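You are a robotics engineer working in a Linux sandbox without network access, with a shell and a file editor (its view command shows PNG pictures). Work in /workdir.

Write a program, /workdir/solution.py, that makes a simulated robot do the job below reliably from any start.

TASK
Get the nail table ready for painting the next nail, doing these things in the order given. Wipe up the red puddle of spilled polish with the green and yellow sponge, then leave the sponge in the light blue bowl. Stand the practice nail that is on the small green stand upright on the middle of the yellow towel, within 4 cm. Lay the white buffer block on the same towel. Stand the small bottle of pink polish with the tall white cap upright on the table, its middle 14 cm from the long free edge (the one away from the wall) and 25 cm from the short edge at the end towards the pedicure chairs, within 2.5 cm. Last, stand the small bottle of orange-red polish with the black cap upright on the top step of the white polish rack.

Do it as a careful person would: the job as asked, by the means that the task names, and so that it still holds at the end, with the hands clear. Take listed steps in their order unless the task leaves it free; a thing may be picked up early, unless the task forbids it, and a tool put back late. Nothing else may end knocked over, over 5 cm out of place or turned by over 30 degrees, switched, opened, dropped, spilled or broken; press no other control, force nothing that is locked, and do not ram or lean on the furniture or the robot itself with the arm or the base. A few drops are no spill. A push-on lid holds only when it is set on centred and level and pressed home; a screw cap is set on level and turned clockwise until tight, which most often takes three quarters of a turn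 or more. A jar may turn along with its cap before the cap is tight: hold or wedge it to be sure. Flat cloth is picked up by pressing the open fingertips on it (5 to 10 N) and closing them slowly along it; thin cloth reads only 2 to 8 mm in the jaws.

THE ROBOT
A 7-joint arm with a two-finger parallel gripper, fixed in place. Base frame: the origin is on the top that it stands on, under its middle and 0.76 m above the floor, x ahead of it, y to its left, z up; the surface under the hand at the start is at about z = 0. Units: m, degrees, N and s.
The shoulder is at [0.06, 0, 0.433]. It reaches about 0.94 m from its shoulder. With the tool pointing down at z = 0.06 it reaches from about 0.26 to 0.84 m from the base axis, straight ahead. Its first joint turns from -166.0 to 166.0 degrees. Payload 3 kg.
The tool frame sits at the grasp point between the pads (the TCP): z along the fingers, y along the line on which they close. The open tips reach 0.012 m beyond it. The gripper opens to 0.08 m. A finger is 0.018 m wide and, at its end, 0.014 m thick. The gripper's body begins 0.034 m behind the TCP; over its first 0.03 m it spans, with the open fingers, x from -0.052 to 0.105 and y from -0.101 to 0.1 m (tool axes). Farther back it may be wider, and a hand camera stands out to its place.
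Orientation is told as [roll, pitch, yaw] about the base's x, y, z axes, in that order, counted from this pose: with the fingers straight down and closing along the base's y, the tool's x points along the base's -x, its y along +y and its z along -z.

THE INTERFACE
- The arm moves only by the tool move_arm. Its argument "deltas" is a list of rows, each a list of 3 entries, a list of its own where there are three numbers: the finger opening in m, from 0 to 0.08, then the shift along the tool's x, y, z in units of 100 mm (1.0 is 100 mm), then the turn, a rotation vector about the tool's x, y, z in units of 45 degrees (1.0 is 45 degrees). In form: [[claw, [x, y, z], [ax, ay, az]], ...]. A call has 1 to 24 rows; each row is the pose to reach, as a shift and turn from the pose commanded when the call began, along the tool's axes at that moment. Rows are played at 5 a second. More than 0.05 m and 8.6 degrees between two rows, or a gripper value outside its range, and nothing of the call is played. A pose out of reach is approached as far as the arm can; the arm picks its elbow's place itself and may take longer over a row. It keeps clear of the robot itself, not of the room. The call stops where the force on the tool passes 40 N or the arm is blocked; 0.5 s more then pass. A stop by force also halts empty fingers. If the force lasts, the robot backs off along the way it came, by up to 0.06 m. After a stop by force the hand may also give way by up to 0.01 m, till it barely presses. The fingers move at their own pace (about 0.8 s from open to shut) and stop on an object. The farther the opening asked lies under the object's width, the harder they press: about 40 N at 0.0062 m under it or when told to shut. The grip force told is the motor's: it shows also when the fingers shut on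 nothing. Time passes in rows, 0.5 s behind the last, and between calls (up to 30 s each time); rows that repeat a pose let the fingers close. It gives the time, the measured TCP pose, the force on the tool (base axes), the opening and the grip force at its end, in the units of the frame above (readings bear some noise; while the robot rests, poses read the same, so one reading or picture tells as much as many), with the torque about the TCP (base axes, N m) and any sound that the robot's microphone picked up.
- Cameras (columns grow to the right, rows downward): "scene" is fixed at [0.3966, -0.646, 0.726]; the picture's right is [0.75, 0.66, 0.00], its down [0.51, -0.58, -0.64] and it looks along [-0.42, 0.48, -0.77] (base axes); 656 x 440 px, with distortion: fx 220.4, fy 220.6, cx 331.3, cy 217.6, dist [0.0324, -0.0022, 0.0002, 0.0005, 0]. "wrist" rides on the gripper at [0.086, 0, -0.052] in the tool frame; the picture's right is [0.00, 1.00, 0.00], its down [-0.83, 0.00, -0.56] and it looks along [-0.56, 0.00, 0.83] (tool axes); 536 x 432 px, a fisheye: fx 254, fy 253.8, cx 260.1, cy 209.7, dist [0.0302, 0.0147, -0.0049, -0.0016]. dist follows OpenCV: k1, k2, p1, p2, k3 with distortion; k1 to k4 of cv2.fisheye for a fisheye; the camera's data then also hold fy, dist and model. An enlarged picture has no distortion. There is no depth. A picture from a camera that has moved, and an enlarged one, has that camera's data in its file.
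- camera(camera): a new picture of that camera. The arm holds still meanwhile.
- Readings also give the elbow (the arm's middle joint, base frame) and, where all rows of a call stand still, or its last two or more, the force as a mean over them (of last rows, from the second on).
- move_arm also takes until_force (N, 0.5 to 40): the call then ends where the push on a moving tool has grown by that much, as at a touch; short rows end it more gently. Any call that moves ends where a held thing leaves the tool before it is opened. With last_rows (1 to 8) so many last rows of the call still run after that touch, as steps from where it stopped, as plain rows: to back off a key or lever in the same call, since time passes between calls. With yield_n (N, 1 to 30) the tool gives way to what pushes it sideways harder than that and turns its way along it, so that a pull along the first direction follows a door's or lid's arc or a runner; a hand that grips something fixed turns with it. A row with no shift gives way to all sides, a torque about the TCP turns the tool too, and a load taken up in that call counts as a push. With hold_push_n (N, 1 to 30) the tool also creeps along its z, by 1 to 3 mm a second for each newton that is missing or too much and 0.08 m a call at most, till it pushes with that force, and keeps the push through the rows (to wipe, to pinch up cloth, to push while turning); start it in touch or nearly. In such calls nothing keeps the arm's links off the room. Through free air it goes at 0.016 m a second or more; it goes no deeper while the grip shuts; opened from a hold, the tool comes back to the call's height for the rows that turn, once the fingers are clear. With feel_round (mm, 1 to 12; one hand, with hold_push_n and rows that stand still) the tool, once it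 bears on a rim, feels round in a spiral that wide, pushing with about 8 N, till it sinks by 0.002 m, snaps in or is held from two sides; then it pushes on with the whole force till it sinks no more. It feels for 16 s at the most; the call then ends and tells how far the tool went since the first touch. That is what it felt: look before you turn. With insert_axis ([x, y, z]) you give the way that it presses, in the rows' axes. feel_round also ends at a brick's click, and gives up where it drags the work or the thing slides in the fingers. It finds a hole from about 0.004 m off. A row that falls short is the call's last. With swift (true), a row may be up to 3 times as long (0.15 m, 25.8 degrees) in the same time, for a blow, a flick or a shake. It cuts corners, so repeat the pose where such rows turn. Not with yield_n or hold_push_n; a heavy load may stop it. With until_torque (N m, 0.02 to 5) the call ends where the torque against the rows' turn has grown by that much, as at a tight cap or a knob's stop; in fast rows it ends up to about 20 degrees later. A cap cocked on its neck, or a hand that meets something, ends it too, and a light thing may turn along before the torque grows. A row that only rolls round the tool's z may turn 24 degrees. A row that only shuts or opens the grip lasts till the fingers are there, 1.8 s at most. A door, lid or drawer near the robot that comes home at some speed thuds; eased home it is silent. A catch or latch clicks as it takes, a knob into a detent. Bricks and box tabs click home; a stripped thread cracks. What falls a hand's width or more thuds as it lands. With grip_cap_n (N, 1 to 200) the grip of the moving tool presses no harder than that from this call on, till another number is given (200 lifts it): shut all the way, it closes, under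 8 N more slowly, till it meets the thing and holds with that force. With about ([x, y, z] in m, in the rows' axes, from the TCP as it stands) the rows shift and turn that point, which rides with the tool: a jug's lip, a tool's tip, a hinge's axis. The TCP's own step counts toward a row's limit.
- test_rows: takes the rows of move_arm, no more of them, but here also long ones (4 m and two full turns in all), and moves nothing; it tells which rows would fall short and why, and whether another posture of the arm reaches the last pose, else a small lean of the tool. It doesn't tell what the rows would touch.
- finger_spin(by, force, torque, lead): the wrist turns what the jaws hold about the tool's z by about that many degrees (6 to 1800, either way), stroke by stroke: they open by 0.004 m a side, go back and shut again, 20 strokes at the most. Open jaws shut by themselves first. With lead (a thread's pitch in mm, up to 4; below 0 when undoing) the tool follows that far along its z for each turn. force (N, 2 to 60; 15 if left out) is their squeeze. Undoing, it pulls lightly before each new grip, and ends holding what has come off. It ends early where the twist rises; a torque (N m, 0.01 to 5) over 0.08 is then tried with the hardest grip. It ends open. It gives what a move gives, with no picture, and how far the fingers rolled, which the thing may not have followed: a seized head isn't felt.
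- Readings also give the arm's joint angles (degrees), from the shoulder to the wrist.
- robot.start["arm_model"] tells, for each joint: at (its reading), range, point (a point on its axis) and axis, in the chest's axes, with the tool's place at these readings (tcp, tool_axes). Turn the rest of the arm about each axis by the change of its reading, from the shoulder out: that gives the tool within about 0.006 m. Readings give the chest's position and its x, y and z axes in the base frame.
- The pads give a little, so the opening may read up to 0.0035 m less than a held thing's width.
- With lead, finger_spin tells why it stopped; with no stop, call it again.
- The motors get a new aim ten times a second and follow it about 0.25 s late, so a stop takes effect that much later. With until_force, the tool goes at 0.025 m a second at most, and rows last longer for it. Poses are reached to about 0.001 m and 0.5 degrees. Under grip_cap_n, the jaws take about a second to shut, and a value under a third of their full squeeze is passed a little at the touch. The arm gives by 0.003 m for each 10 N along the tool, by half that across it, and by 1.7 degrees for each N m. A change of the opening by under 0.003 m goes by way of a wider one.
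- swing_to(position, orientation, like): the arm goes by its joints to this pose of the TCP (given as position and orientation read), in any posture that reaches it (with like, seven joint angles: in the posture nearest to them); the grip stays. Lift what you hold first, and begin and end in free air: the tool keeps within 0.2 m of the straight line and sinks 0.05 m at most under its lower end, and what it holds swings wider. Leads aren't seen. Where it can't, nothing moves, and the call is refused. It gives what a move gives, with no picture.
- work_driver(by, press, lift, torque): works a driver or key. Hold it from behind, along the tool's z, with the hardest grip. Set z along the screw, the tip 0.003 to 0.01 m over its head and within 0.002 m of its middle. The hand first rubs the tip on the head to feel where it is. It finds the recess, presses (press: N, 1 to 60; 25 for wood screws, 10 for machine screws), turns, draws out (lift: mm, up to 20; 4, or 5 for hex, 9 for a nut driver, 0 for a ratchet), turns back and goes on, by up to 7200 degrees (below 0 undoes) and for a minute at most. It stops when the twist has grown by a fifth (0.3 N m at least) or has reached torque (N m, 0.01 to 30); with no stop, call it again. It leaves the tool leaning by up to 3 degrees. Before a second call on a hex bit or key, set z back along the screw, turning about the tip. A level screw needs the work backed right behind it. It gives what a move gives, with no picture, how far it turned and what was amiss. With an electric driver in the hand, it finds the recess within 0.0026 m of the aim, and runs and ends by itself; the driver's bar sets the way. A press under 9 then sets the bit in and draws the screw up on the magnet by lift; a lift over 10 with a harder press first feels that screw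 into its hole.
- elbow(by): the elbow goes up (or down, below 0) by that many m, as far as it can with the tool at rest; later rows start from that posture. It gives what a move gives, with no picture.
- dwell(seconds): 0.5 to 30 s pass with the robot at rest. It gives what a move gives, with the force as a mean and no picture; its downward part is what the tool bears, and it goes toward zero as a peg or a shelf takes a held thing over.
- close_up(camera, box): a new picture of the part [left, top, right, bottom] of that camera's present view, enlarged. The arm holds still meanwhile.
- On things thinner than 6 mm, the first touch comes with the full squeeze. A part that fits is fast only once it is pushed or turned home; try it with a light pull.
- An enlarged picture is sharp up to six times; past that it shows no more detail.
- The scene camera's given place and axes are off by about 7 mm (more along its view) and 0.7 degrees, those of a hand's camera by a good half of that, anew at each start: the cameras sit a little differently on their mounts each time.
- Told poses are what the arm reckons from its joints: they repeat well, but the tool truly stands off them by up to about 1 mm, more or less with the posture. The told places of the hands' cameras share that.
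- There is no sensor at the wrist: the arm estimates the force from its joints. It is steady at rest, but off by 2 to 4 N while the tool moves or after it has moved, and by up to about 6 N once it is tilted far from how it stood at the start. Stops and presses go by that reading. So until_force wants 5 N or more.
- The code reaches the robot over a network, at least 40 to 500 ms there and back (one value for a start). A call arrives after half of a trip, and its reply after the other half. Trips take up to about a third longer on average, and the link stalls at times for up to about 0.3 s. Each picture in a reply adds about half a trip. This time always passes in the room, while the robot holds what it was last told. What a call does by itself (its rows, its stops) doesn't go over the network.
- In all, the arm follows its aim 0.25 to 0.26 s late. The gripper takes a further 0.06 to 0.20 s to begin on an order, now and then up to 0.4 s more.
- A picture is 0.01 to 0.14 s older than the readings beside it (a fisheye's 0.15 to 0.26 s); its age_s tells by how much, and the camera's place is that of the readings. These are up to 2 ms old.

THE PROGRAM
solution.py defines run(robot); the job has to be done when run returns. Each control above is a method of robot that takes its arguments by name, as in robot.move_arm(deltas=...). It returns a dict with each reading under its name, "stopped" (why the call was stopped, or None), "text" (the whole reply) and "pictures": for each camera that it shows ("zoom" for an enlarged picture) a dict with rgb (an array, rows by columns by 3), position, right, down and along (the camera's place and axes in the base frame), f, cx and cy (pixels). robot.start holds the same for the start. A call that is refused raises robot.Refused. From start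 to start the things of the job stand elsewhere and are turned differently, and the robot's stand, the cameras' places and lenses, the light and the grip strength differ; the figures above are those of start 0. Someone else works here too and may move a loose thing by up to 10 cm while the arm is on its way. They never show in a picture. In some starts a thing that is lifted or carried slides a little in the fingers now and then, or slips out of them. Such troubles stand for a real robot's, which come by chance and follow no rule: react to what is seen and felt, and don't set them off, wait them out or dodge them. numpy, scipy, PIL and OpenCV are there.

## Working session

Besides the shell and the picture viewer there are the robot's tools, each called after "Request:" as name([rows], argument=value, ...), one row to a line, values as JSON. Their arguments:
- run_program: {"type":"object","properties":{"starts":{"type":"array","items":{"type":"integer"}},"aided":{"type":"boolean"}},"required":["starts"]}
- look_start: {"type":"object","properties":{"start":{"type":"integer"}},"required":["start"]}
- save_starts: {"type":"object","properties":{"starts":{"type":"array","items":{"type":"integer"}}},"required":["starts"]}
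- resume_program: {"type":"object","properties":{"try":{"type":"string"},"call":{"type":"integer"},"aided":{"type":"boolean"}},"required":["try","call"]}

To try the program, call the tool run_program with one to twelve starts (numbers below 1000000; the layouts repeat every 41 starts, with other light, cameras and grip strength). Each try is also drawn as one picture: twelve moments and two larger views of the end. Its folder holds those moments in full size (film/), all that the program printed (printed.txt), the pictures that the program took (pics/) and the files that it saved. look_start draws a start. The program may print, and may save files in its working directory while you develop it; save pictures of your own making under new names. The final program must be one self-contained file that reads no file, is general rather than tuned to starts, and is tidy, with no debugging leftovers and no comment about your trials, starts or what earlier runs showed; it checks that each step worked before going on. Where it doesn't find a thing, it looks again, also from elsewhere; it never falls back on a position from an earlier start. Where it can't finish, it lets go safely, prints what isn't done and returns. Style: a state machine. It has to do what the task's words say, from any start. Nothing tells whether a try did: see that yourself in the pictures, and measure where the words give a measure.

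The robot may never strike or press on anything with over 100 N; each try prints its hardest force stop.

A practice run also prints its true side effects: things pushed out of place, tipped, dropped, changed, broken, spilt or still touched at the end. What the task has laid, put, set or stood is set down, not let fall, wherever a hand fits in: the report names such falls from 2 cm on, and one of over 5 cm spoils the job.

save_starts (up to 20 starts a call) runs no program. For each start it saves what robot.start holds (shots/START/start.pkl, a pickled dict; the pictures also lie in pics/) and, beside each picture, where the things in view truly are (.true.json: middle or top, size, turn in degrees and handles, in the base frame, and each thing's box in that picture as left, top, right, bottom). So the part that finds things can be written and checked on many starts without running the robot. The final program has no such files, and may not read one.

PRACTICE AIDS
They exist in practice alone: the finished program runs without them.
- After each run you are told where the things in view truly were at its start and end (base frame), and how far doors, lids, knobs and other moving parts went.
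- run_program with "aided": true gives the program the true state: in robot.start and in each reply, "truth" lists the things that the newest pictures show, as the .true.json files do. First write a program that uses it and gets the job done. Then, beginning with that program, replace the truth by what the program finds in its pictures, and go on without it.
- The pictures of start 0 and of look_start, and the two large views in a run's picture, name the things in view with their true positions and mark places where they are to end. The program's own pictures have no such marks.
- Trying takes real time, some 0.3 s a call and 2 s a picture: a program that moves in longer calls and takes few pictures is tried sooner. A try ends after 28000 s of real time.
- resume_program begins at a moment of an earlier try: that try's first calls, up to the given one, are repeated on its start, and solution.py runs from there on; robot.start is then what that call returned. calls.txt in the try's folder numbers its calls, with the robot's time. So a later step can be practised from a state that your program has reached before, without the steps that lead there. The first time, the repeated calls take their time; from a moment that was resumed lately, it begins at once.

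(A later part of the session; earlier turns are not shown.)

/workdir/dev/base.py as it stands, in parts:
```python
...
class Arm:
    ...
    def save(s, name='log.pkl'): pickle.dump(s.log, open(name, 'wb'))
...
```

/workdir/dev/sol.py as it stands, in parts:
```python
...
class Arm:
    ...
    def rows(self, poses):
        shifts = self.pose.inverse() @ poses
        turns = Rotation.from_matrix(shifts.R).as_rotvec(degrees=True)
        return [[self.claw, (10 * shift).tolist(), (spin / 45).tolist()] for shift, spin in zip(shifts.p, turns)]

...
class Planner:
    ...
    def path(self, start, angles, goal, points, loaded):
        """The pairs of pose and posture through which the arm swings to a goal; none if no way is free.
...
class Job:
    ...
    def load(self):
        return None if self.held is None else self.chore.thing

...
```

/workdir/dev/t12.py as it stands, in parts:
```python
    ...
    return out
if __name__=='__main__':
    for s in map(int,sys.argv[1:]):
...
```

View /workdir/runs/037_start5002/film.png

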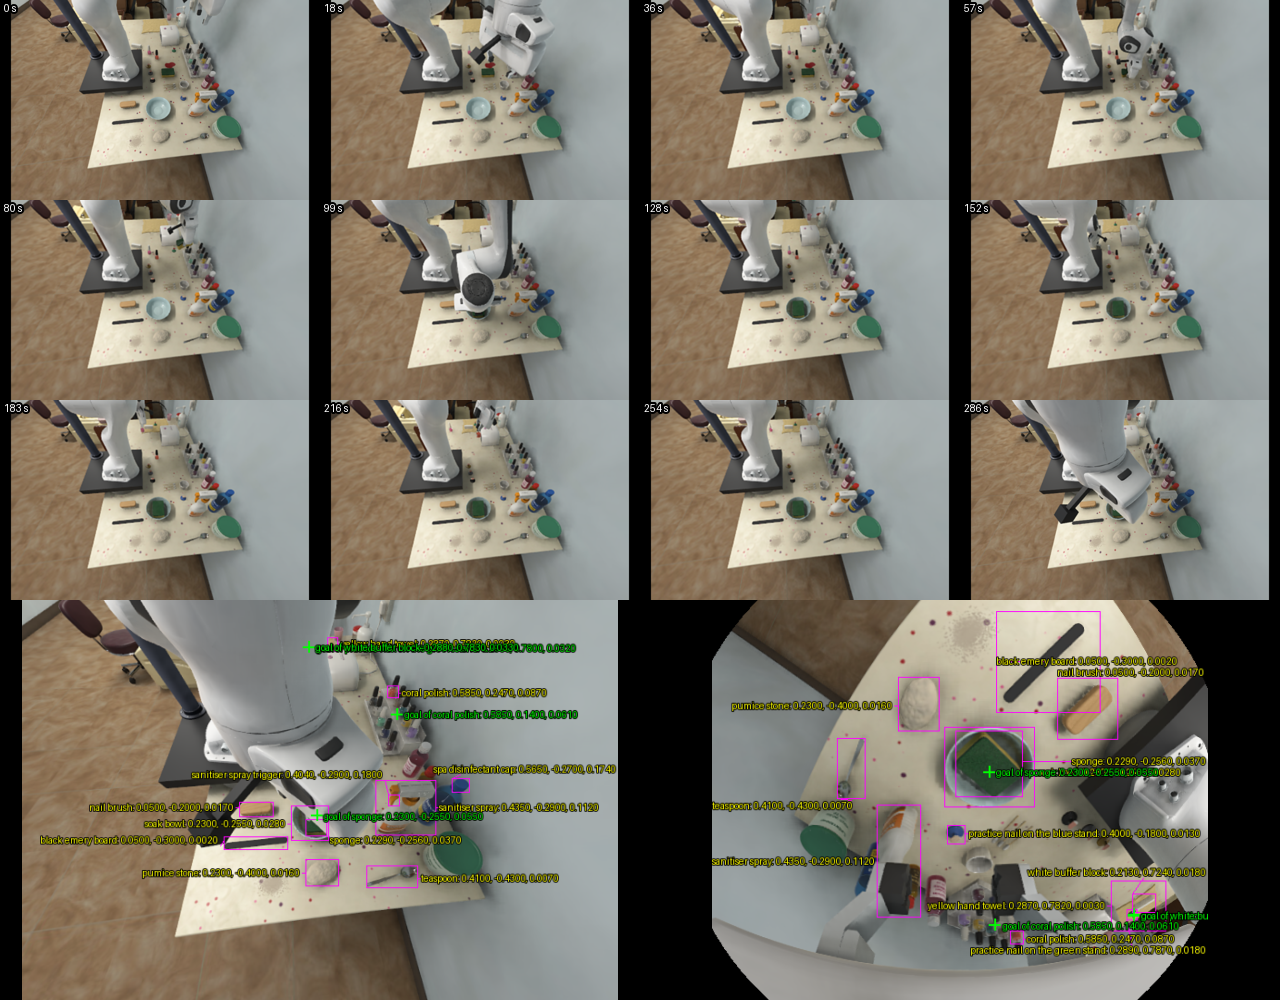

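```bash
cd /workdir; cat runs/037_start5002/printed.txt; python3 -c "
from PIL import Image
import glob
for f in sorted(glob.glob('runs/037_start5002/film/*'))+['runs/037_start5002/film.png']: print(f, Image.open(f).size)"
```

```text
The table is ready.
runs/037_start5002/film/00_0s.png (640, 400)
runs/037_start5002/film/01_18s.png (640, 400)
runs/037_start5002/film/02_36s.png (640, 400)
runs/037_start5002/film/03_57s.png (640, 400)
runs/037_start5002/film/04_80s.png (640, 400)
runs/037_start5002/film/05_99s.png (640, 400)
runs/037_start5002/film/06_128s.png (640, 400)
runs/037_start5002/film/07_152s.png (640, 400)
runs/037_start5002/film/08_183s.png (640, 400)
runs/037_start5002/film/09_216s.png (640, 400)
runs/037_start5002/film/10_254s.png (640, 400)
runs/037_start5002/film/11_286s.png (640, 400)
runs/037_start5002/film.png (1280, 1000)
```

```bash
cd /workdir; cat runs/037_start5002/pics/213_wrist.json; echo; tail -50 runs/037_start5002/calls.txt | cut -c1-160; ls dev src shots | head -150
```

```text
{"position": [0.1013, -0.3625, 0.2458], "right": [-0.6399, 0.7685, -0.002], "down": [0.4497, 0.3765, 0.81], "along": [0.6232, 0.5174, -0.5865], "f": 254.0, "cx": 260.1, "cy": 209.7, "fy": 253.8, "dist": [0.0302, 0.0147, -0.0049, -0.0016], "model": "fisheye", "age_s": 0.197}
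130 205.2 s camera
131 206.5 s move_arm
132 206.9 s camera
133 210.3 s move_arm
134 212.4 s move_arm
135 214.0 s move_arm
136 215.5 s swing_to
137 217.1 s swing_to
138 218.8 s swing_to
139 221.4 s move_arm
140 222.6 s move_arm
141 223.0 s camera
142 224.4 s move_arm
143 227.0 s move_arm
144 228.3 s move_arm
145 228.7 s camera
146 229.7 s move_arm
147 230.0 s camera
148 231.7 s move_arm
149 232.0 s camera
150 236.4 s swing_to
151 238.9 s swing_to
152 241.3 s swing_to
153 241.7 s camera
154 244.7 s swing_to
155 247.0 s swing_to
156 247.4 s camera
157 249.1 s swing_to
158 249.6 s camera
159 252.0 s swing_to
160 254.1 s swing_to
161 256.9 s swing_to
162 257.3 s camera
163 259.8 s swing_to
164 260.2 s camera
165 262.4 s swing_to
166 262.8 s camera
167 264.2 s swing_to
168 266.5 s swing_to
169 268.3 s swing_to
170 270.7 s swing_to
171 273.1 s swing_to
172 275.4 s swing_to
173 276.5 s swing_to
174 276.9 s camera
175 278.8 s swing_to
176 281.3 s swing_to
177 283.8 s swing_to
178 284.2 s camera
179 286.0 s swing_to
dev:
base.py
build.sh
c1.py
c2.py
data.py
descents.pkl
drags.py
e0.npy
e1.py
e10.py
e11.py
e12.py
e13.py
e14.py
e15.py
e16.py
e17.py
e18.py
e19.py
e2.py
e20.py
e21.py
e22.py
e3.py
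e4.py
e5.py
e6.py
e7.py
e8.py
e9.py
ed.py
final_v1.py
geo.py
hand.py
lg
m.png
m0.png
m1.png
m12.png
m2.png
m34.png
mont.py
moved.py
o.png
probe.py
probe2.py
probe3.py
probe4.py
probe_pts.pkl
rec.py
ref.pkl
replay.py
replay.txt
sab.py
showlog.py
sl
sol.py
t1.py
t10.py
t11.py
t12.py
t13.py
t2.py
t20.py
t21.py
t22.py
t23.py
t24.py
t25.py
t26.py
t27.py
t28.py
t29.py
t3.py
t30.py
t31.py
t32.py
t33.py
t4.py
t5.py
t6.py
t7.py
t8.py
t9.py
tab.py
v0.py
v1.py
x.py

shots:
0
1
10
11
12
13
14
15
16
17
18
19
2
20
21
22
23
24
25
26
27
28
29
3
30
31
32
33
34
35
36
37
38
39
4
40
41
42
44
5
6
7
8
9

src:
a_head.py
b_view.py
c_table.py
d_arm.py
e_plan.py
f_scene.py
g_job.py
```

Request:
save_starts(starts=[5001,5002,5003,5004,5005,5006,5007,5008,5009,5010,5011,5012])

```text
shots/5001: start.pkl, pics/000_scene.true.json, pics/000_wrist.true.json
shots/5002: start.pkl, pics/000_scene.true.json, pics/000_wrist.true.json
shots/5003: start.pkl, pics/000_scene.true.json, pics/000_wrist.true.json
shots/5004: start.pkl, pics/000_scene.true.json, pics/000_wrist.true.json
shots/5005: start.pkl, pics/000_scene.true.json, pics/000_wrist.true.json
shots/5006: start.pkl, pics/000_scene.true.json, pics/000_wrist.true.json
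shots/5007: start.pkl, pics/000_scene.true.json, pics/000_wrist.true.json
shots/5008: start.pkl, pics/000_scene.true.json, pics/000_wrist.true.json
shots/5009: start.pkl, pics/000_scene.true.json, pics/000_wrist.true.json
shots/5010: start.pkl, pics/000_scene.true.json, pics/000_wrist.true.json
shots/5011: start.pkl, pics/000_scene.true.json, pics/000_wrist.true.json
shots/5012: start.pkl, pics/000_scene.true.json, pics/000_wrist.true.json
```

```bash
cd /workdir; ls shots/0 shots/0/pics; head -c 2500 shots/0/pics/000_scene.true.json
```

```text
09:25 e19-e21: comes_along, lying_site; run 036 tip sabotage 10/10 righted
shots/0:
pics
start.pkl

shots/0/pics:
000_scene.json
000_scene.png
000_scene.true.json
000_wrist.json
000_wrist.png
000_wrist.true.json
{"time_s": 0.0, "things": [{"name": "sponge", "centre": [0.327, 0.041, 0.016], "corners": [[0.283, 0.073, 0.003], [0.281, 0.013, 0.003], [0.37, 0.009, 0.017], [0.373, 0.069, 0.003]], "top_z": 0.032, "box": [414, 208, 444, 233]}, {"name": "soak bowl", "centre": [0.23, -0.255, 0.028], "size": [0.14, 0.136, 0.056], "yaw": 100.0, "tilt": 0, "foot_top_z": [0.0, 0.056], "box": [349, 233, 388, 268]}, {"name": "practice nail on the green stand", "centre": [0.422, 0.316, 0.013], "size": [0.038, 0.038, 0.026], "yaw": 147.0, "tilt": 0, "foot_top_z": [0.0, 0.026], "box": [470, 192, 479, 201]}, {"name": "yellow hand towel", "centre": [0.287, 0.782, 0.003], "corners": [[0.148, 0.92, 0.003], [0.133, 0.632, 0.003], [0.415, 0.627, 0.003], [0.431, 0.914, 0.003]], "top_z": 0.006, "own_corners": [[0.133, 0.632, 0.003], [0.415, 0.627, 0.003], [0.431, 0.914, 0.003], [0.148, 0.92, 0.003]], "lies_open": 1.0, "box": [442, 124, 514, 156]}, {"name": "white buffer block", "centre": [0.087, 0.411, 0.013], "size": [0.09, 0.025, 0.025], "yaw": -21.0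, "tilt": 0, "foot_top_z": [0.0, 0.025], "box": [409, 151, 425, 164]}, {"name": "pink polish", "centre": [0.2, 0.3, 0.025], "size": [0.034, 0.034, 0.049], "yaw": -90.0, "tilt": 0, "foot_top_z": [0.0, 0.049], "box": [423, 171, 432, 180]}, {"name": "nail table", "top": [0.255, 0.225, 0.0], "size": [0.72, 1.4], "yaw": 0.0}, {"name": "coral polish", "centre": [0.26, 0.23, 0.025], "size": [0.034, 0.034, 0.049], "yaw": -70.0, "tilt": 0, "foot_top_z": [0.0, 0.049], "box": [428, 184, 438, 194]}, {"name": "top step of the polish rack", "top": [0.585, 0.14, 0.061], "size": [0.056, 0.31], "yaw": 0.0}, {"name": "nail lamp key", "centre": [0.36, 0.5, 0.099], "handles": [[0.36, 0.5, 0.101]], "moves": "slides", "axis": [0.0, 0.0, -1.0], "now": -0.0, "shut_open": [0.0, 0.002]}, {"name": "pink polish brush cap", "centre": [0.2, 0.3, 0.042], "size": [0.022, 0.022, 0.068], "yaw": -90.0, "tilt": 0, "foot_top_z": [0.009, 0.076], "box": [427, 165, 434, 174]}, {"name": "coral polish brush cap", "centre": [0.26, 0.23, 0.042], "size": [0.022, 0.022, 0.068], "yaw": -70.0, "tilt": 0, "foot_top_z": [0.009, 0.076], "box": [432, 178, 440, 187]}, {"name": "nail lamp", "centre": [0.4, 0.5, 0.049], "size": [0.16, 0.21, 0.097], "yaw": 0.0, "tilt": 0, "foot_top_z": [0.0, 0.097], "box": [459, 147, 516, 194]}, {"name": "practice nail on the gold stand", "centre": [0.185, 0.14, 0.013], "size": [0.038, 0.038, 0.026], "yaw": 0.0, "tilt": 0, "foot_top_z": [0.0, 0.026], "box": [403, 
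```

```bash
cd /workdir; python3 - <<'E'
import json,glob
for s in range(5001,5013):
    names={}
    for c in ('scene','wrist'):
        for t in json.load(open(f'shots/{s}/pics/000_{c}.true.json'))['things']:
            names[t['name']]=t
    if s==5001: print(list(names))
    print(s, [ (k,{a:b for a,b in v.items() if a!='box'}) for k,v in names.items() if 'puddle' in k or 'spill' in k or k=='nail table'])
E
```

```text
['sponge', 'soak bowl', 'practice nail on the green stand', 'yellow hand towel', 'white buffer block', 'pink polish', 'nail table', 'coral polish', 'top step of the polish rack', 'taupe polish brush cap', 'teal polish brush cap', 'yellow polish brush cap', 'white polish brush cap', 'mint polish brush cap', 'taupe polish', 'teal polish']
5001 [('nail table', {'name': 'nail table', 'top': [0.339, 0.05, 0.0], 'size': [0.72, 1.4], 'yaw': -45.0})]
5002 [('nail table', {'name': 'nail table', 'top': [0.255, 0.225, 0.0], 'size': [0.72, 1.4], 'yaw': 0.0})]
5003 [('nail table', {'name': 'nail table', 'top': [0.255, 0.175, 0.0], 'size': [0.72, 1.4], 'yaw': 0.0})]
5004 [('nail table', {'name': 'nail table', 'top': [0.255, 0.025, 0.0], 'size': [0.72, 1.4], 'yaw': 0.0})]
5005 [('nail table', {'name': 'nail table', 'top': [0.339, -0.021, 0.0], 'size': [0.72, 1.4], 'yaw': -45.0})]
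5006 [('nail table', {'name': 'nail table', 'top': [0.255, 0.025, 0.0], 'size': [0.72, 1.4], 'yaw': 0.0})]
5007 [('nail table', {'name': 'nail table', 'top': [0.255, 0.025, 0.0], 'size': [0.72, 1.4], 'yaw': 0.0})]
5008 [('nail table', {'name': 'nail table', 'top': [0.255, 0.225, 0.0], 'size': [0.72, 1.4], 'yaw': 0.0})]
5009 [('nail table', {'name': 'nail table', 'top': [0.339, 0.05, 0.0], 'size': [0.72, 1.4], 'yaw': -45.0})]
5010 [('nail table', {'name': 'nail table', 'top': [0.339, -0.021, 0.0], 'size': [0.72, 1.4], 'yaw': -45.0})]
5011 [('nail table', {'name': 'nail table', 'top': [0.255, 0.175, 0.0], 'size': [0.72, 1.4], 'yaw': 0.0})]
5012 [('nail table', {'name': 'nail table', 'top': [0.255, 0.025, 0.0], 'size': [0.72, 1.4], 'yaw': 0.0})]
```

```bash
cd /workdir; cat > dev/verify.py <<'E'
import json,glob,sys,numpy as np,cv2
from PIL import Image
def proj(c,P):
    d=P-np.array(c['position']); x=d@np.array(c['right']); y=d@np.array(c['down']); z=d@np.array(c['along'])
    r=np.hypot(x,y)+1e-9; th=np.arctan2(r,z); k=c['dist']
    td=th*(1+k[0]*th**2+k[1]*th**4+k[2]*th**6+k[3]*th**8)
    return c['cx']+c['f']*td*x/r, c['cy']+c['fy']*td*y/r, th, np.linalg.norm(d,axis=-1)
def views(f):
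    out=[]
    for j in sorted(glob.glob(f+'/pics/*_wrist.json')):
        out.append((json.load(open(j)),np.array(Image.open(j[:-5]+'.png').convert('RGB')),j))
    return out
def table(s):
    for c in ('scene','wrist'):
        for t in json.load(open(f'shots/{s}/pics/000_{c}.true.json'))['things']:
            if t['name']=='nail table': return t
def grid(t,res=0.003):
    a=np.radians(t['yaw']); ex=np.array([np.cos(a),np.sin(a),0]); ey=np.array([-np.sin(a),np.cos(a),0])
    u=np.arange(.375,-.375,-res); v=np.arange(.725,-.725,-res)
    return np.array(t['top'])+u[:,None,None]*ex+v[None,:,None]*ey, ex, ey
def mosaic(vs,P):
    st=[]
    for c,im,_ in vs:
        x,y,th,d=proj(c,P)
        ok=(x>5)&(x<im.shape[1]-5)&(y>5)&(y<300)&(th<1.0)&(d<0.6)&(c['position'][2]/d>0.5)
        w=cv2.remap(im,x.astype('f4'),y.astype('f4'),cv2.INTER_LINEAR).astype('f4'); w[~ok]=np.nan; st.append(w)
    import warnings; warnings.simplefilter('ignore')
    return np.nan_to_num(np.nanmedian(np.array(st),0)).astype('u1')
if __name__=='__main__':
    run=sys.argv[1]; rows=[]
    for s in map(int,sys.argv[3:]):
        vs=views(f'runs/{run}_start{s}'); P,ex,ey=grid(table(s))
        a=mosaic(vs[:9],P); b=mosaic(vs[-22:],P)
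        r=np.hstack([a,np.full((a.shape[0],6,3),255,'u1'),b]); cv2.putText(r,str(s),(4,16),0,.55,(255,255,0),2); rows.append(r)
    Image.fromarray(np.vstack(rows)).save(sys.argv[2])
E
python3 dev/verify.py 037 dev/va.png 5001 5002 5003 5004 5005 5006; python3 dev/verify.py 037 dev/vb.png 5007 5008 5009 5010 5011 5012
```

```text
(no output)
```

View /workdir/dev/va.png

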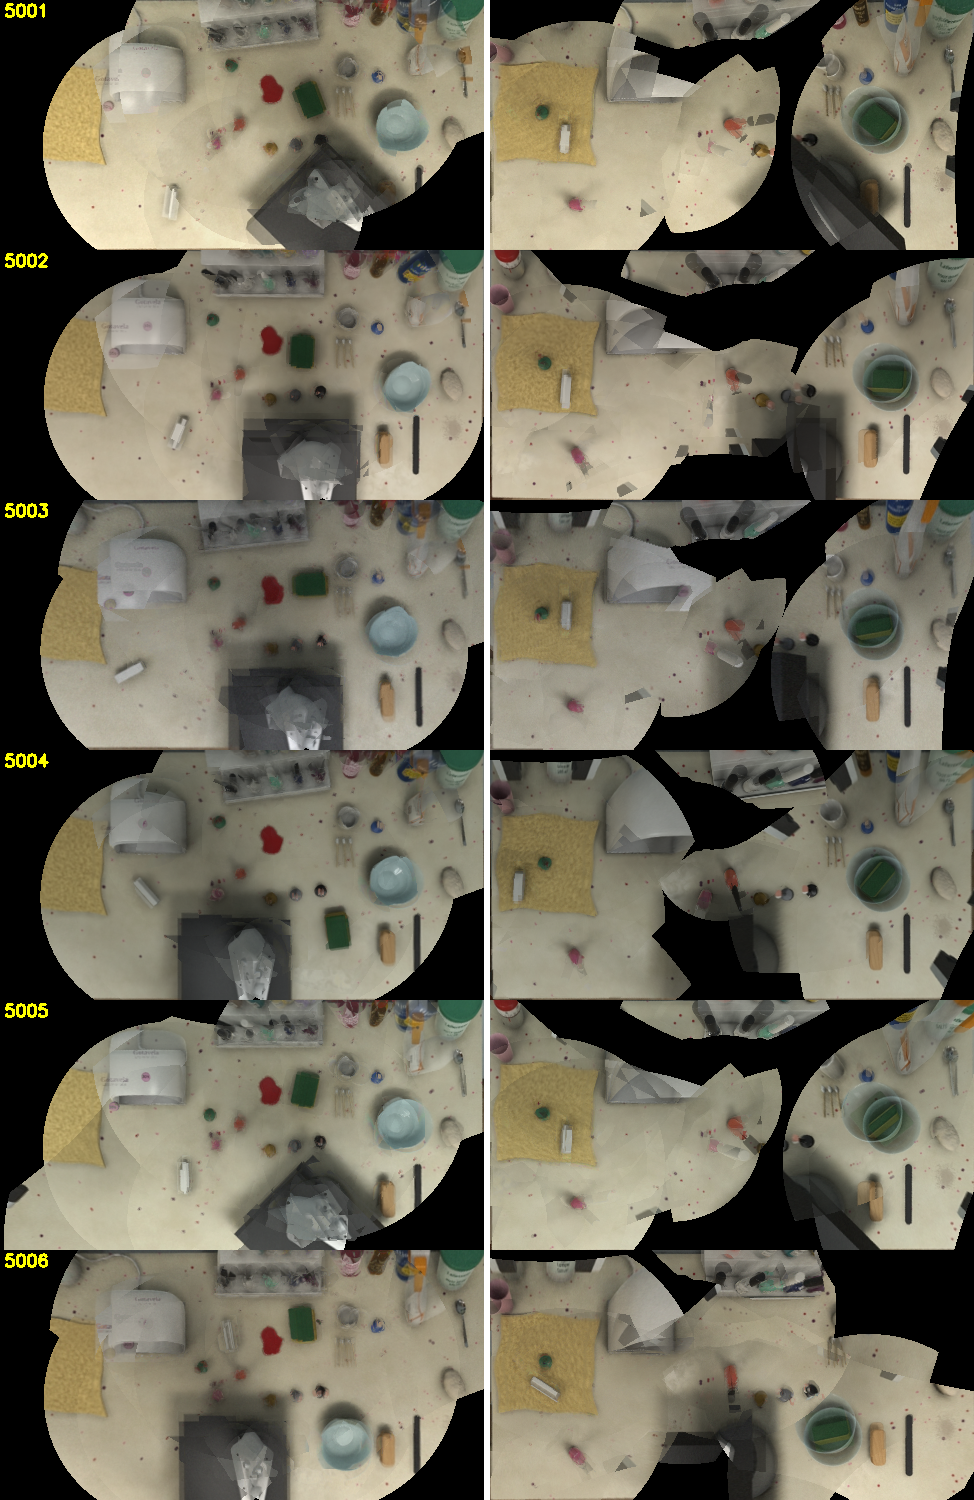

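View /workdir/dev/vb.png

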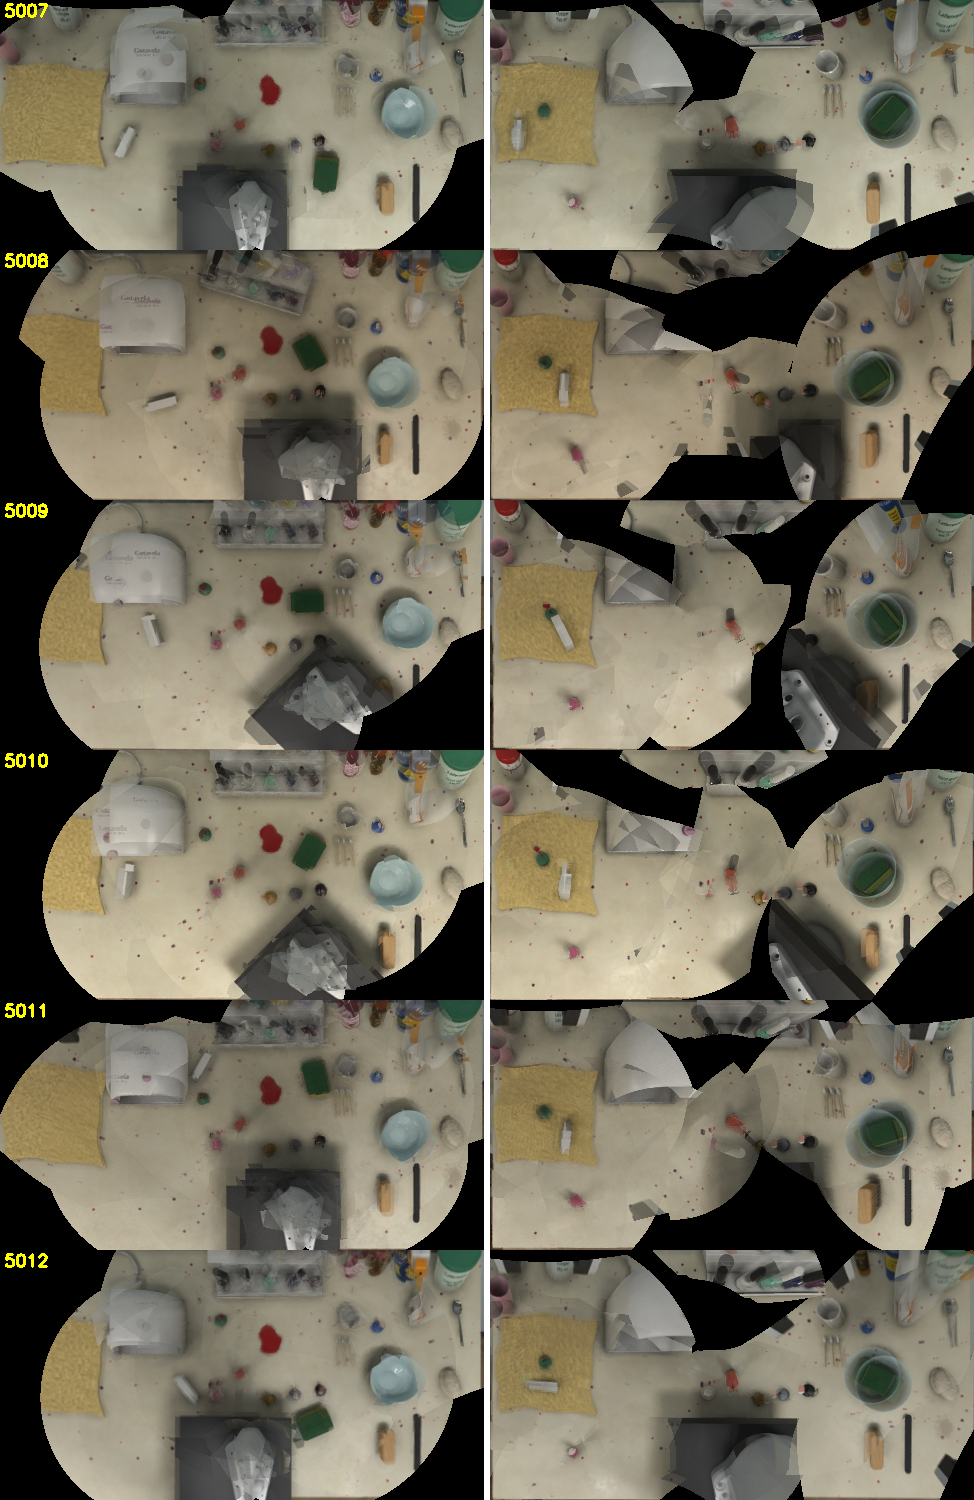

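```bash
cd /workdir; cat > dev/verify2.py <<'E'
import sys; sys.path.insert(0,'dev')
from verify import *
run=sys.argv[1]; tiles=[]
for s in map(int,sys.argv[3:]):
    vs=views(f'runs/{run}_start{s}'); t=table(s); P,ex,ey=grid(t)
    a=mosaic(vs[:9],P).astype(int)
    red=((a[...,0]>2.2*a[...,1])&(a[...,0]>70)).astype('u1')
    n,l,st,ce=cv2.connectedComponentsWithStats(red); k=1+np.argmax(st[1:,4]); c=P[int(ce[k][1]),int(ce[k][0])]
    g=np.arange(.08,-.08,-.001); Q=c+g[:,None,None]*ex+g[None,:,None]*ey
    goal=np.array(t['top'])+ex*(-.375+.14)+ey*(.725-.25); G=goal+g[:,None,None]*ex+g[None,:,None]*ey
    def good(Q,sub):
        out=[]
        for cam,im,j in sub:
            x,y,th,d=proj(cam,Q)
            if (x>5).all() and (x<im.shape[1]-5).all() and (y>5).all() and (y<290).all() and th.max()<1.15 and cam['position'][2]/d.mean()>.4:
                out.append((d.mean(),cv2.remap(im,x.astype('f4'),y.astype('f4'),cv2.INTER_LINEAR),j))
        return out
    b=min(good(Q,vs[:9]),key=lambda r:r[0])[1]
    aft=good(Q,vs[9:]); aft=[r for r in aft if r[0]<.55]
    # last view of the puddle's place, and the last of the pink bottle's goal
    e=aft[-1]; pk=good(G,vs)[-1]; p=pk[1].copy(); cv2.circle(p,(80,80),25,(0,255,0),1)
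    r=np.hstack([b,e[1],p]); cv2.putText(r,f'{s}',(4,16),0,.5,(255,255,0),2); cv2.putText(r,e[2][-14:-11],(164,16),0,.5,(0,0,255),1); cv2.putText(r,pk[2][-14:-11],(324,16),0,.5,(0,0,255),1)
    tiles.append(np.pad(r,((2,2),(4,4),(0,0)),constant_values=255))
while len(tiles)%2: tiles.append(tiles[0]*0)
Image.fromarray(np.vstack([np.hstack(tiles[i:i+2]) for i in range(0,len(tiles),2)])).save(sys.argv[2])
E
python3 dev/verify2.py 037 dev/vc.png $(seq 5001 5012)
```

```text
(no output)
```

View /workdir/dev/vc.png

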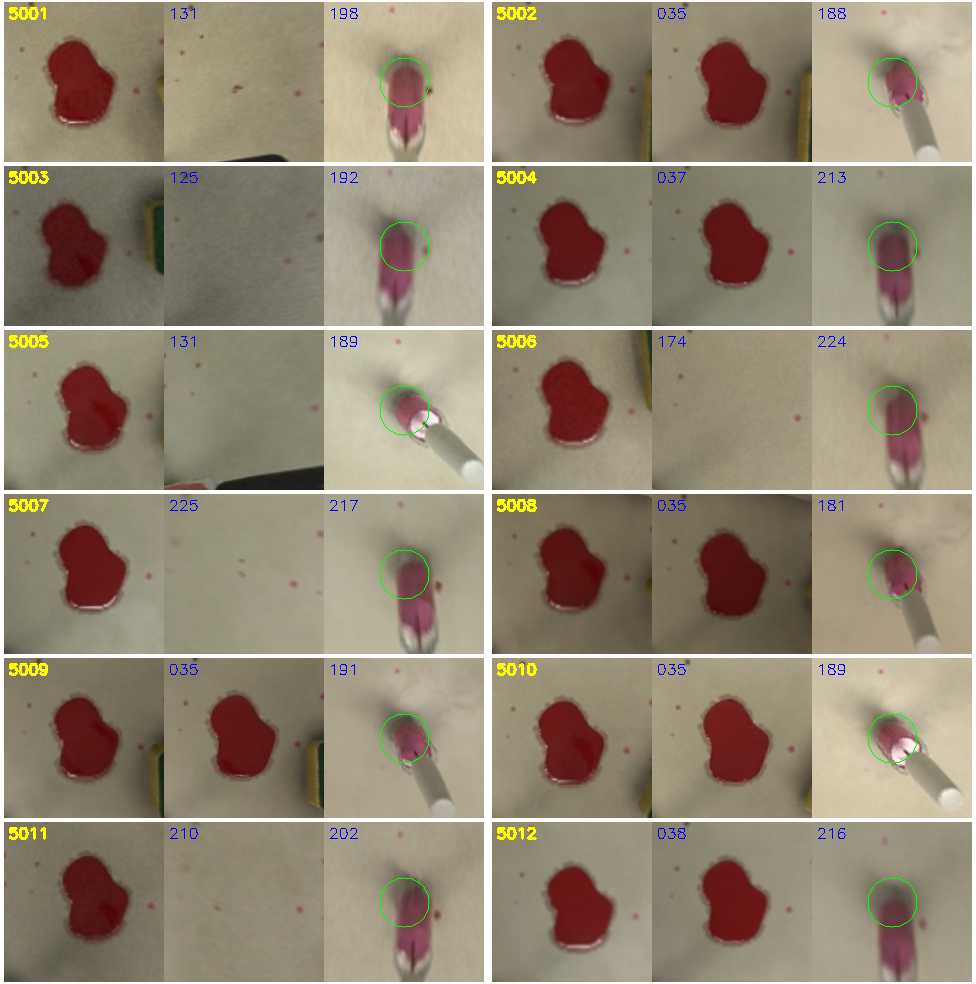

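```bash
cd /workdir; cat > dev/verify3.py <<'E'
import sys; sys.path.insert(0,'dev')
from verify import *
run=sys.argv[1]; tiles=[]
for s in map(int,sys.argv[3:]):
    vs=views(f'runs/{run}_start{s}'); t=table(s); P,ex,ey=grid(t)
    a=mosaic(vs[:9],P).astype(int)
    red=((a[...,0]>2.2*a[...,1])&(a[...,0]>70)).astype('u1')
    n,l,st,ce=cv2.connectedComponentsWithStats(red); k=1+np.argmax(st[1:,4]); c=P[int(ce[k][1]),int(ce[k][0])]
    g=np.arange(.08,-.08,-.001); Q=c+g[:,None,None]*ex+g[None,:,None]*ey
    out=[]
    for cam,im,j in vs:
        x,y,th,d=proj(cam,Q[35:125,35:125])
        if (x>5).all() and (x<im.shape[1]-5).all() and (y>0).all() and (y<330).all() and th.max()<1.25 and cam['position'][2]/d.mean()>.35 and d.mean()<.6 and int(j[-14:-11])>45:
            x,y,th,d=proj(cam,Q)
            w=cv2.remap(im,x.astype('f4'),y.astype('f4'),cv2.INTER_LINEAR); cv2.putText(w,f'{s} {j[-14:-11]}',(4,16),0,.5,(0,0,255),1); out.append(w)
    if len(out)>6: out=[out[i] for i in np.linspace(0,len(out)-1,6).astype(int)]
    out+= [np.zeros((160,160,3),'u1')]*(6-len(out))
    tiles.append(np.pad(np.hstack(out),((2,2),(0,0),(0,0)),constant_values=255))
Image.fromarray(np.vstack(tiles)).save(sys.argv[2])
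E
python3 dev/verify3.py 037 dev/vd.png 5002 5004 5008 5009 5010 5012
```

```text
(no output)
```

View /workdir/dev/vd.png

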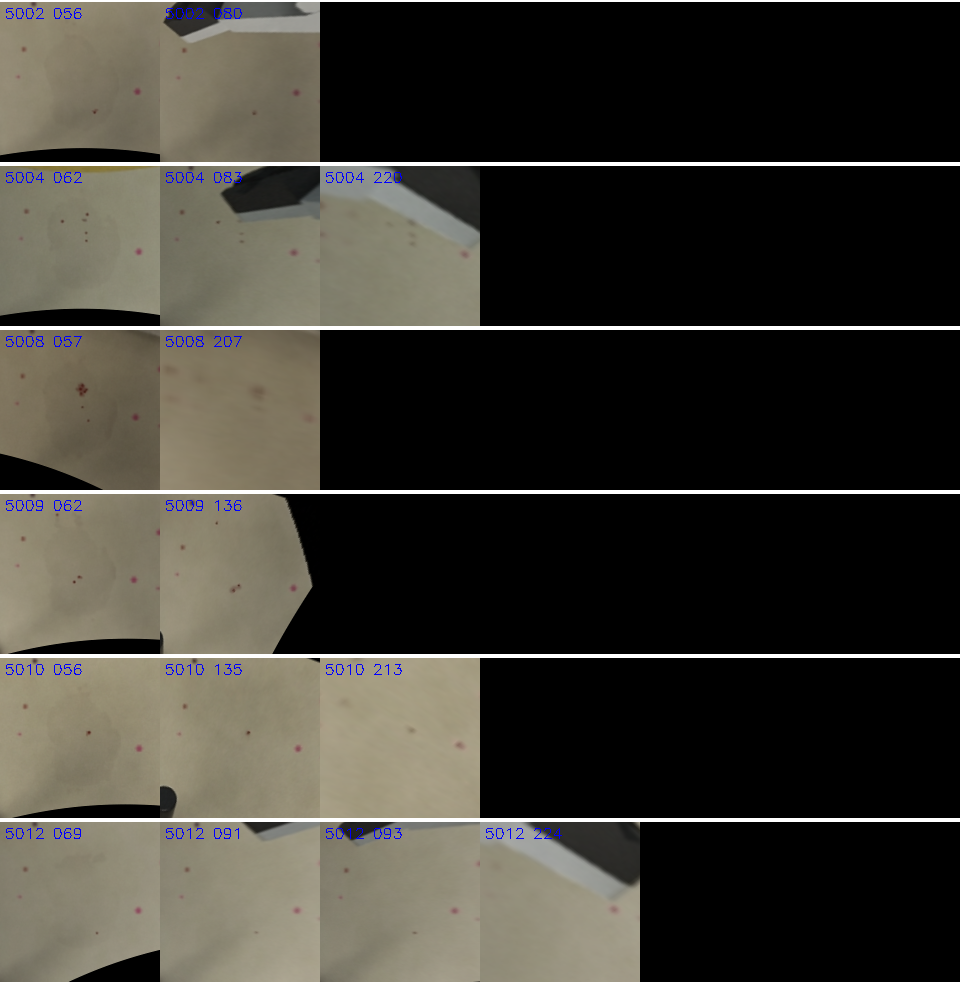

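```bash
cd /workdir; wc -l src/*.py; grep -n -i "puddle\|wipe\|stain" src/*.py | head -80
```

```text
  215 src/a_head.py
  306 src/b_view.py
  152 src/c_table.py
  148 src/d_arm.py
  186 src/e_plan.py
  114 src/f_scene.py
  654 src/g_job.py
 1775 total
src/c_table.py:133:def find_puddle(views, chart):
src/c_table.py:138:        raise Trouble('the puddle is not in sight')
src/f_scene.py:23:        self.puddle = None
src/f_scene.py:82:        self.clutter = chart.carve(views, towel | chart.grown(self.puddle, 0.012))
src/f_scene.py:90:        self.litter = patches_touching(marks & ~known & ~chart.grown(self.puddle, 0.012), ~fringe)
src/g_job.py:98:    WIPE = auto()
src/g_job.py:99:    CHECK_WIPE = auto()
src/g_job.py:120:        self.wipes = 0
src/g_job.py:135:    def must_wipe(self):
src/g_job.py:154:        undone = ['wipe up the puddle'] * bool(self.must_wipe) + [chore.words for chore in self.chores]
src/g_job.py:311:    def wipe_site(self):
src/g_job.py:381:        sites = [self.place_site()] + ([self.wipe_site()] if self.must_wipe else [])
src/g_job.py:481:        self.spill = self.scene.puddle = find_puddle(views, self.scene.chart)
src/g_job.py:535:        return State.PUT_ASIDE if self.approach.must_regrip else State.WIPE if self.must_wipe else State.CARRY
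src/g_job.py:544:    def wipe(self):
src/g_job.py:546:        stance = self.bring_to(self.wipe_site())
src/g_job.py:559:        self.wipes += 1
src/g_job.py:561:        return State.CHECK_WIPE
src/g_job.py:563:    def check_wipe(self):
src/g_job.py:564:        chart, puddle = self.scene.chart, self.scene.puddle
src/g_job.py:567:            views.append(self.look_at(chart.points[puddle].mean(0), views, 0.24))
src/g_job.py:568:            if np.any([view.sample(view.valid, chart.points[puddle]) for view in views], 0).mean() > 0.98:
src/g_job.py:570:        red = (share_seen(views, ('reddish',), chart.points) > 0.5) & chart.grown(puddle, 0.008)
src/g_job.py:571:        is_clean = red.sum() < 0.04 * puddle.sum()
src/g_job.py:572:        if not is_clean and self.wipes < 4:
src/g_job.py:574:            return State.WIPE
src/g_job.py:575:        if red.sum() > 0.15 * puddle.sum():
src/g_job.py:576:            raise Trouble('the puddle does not come off')
src/g_job.py:633:        return State.WIPE if self.must_wipe else State.CARRY
```

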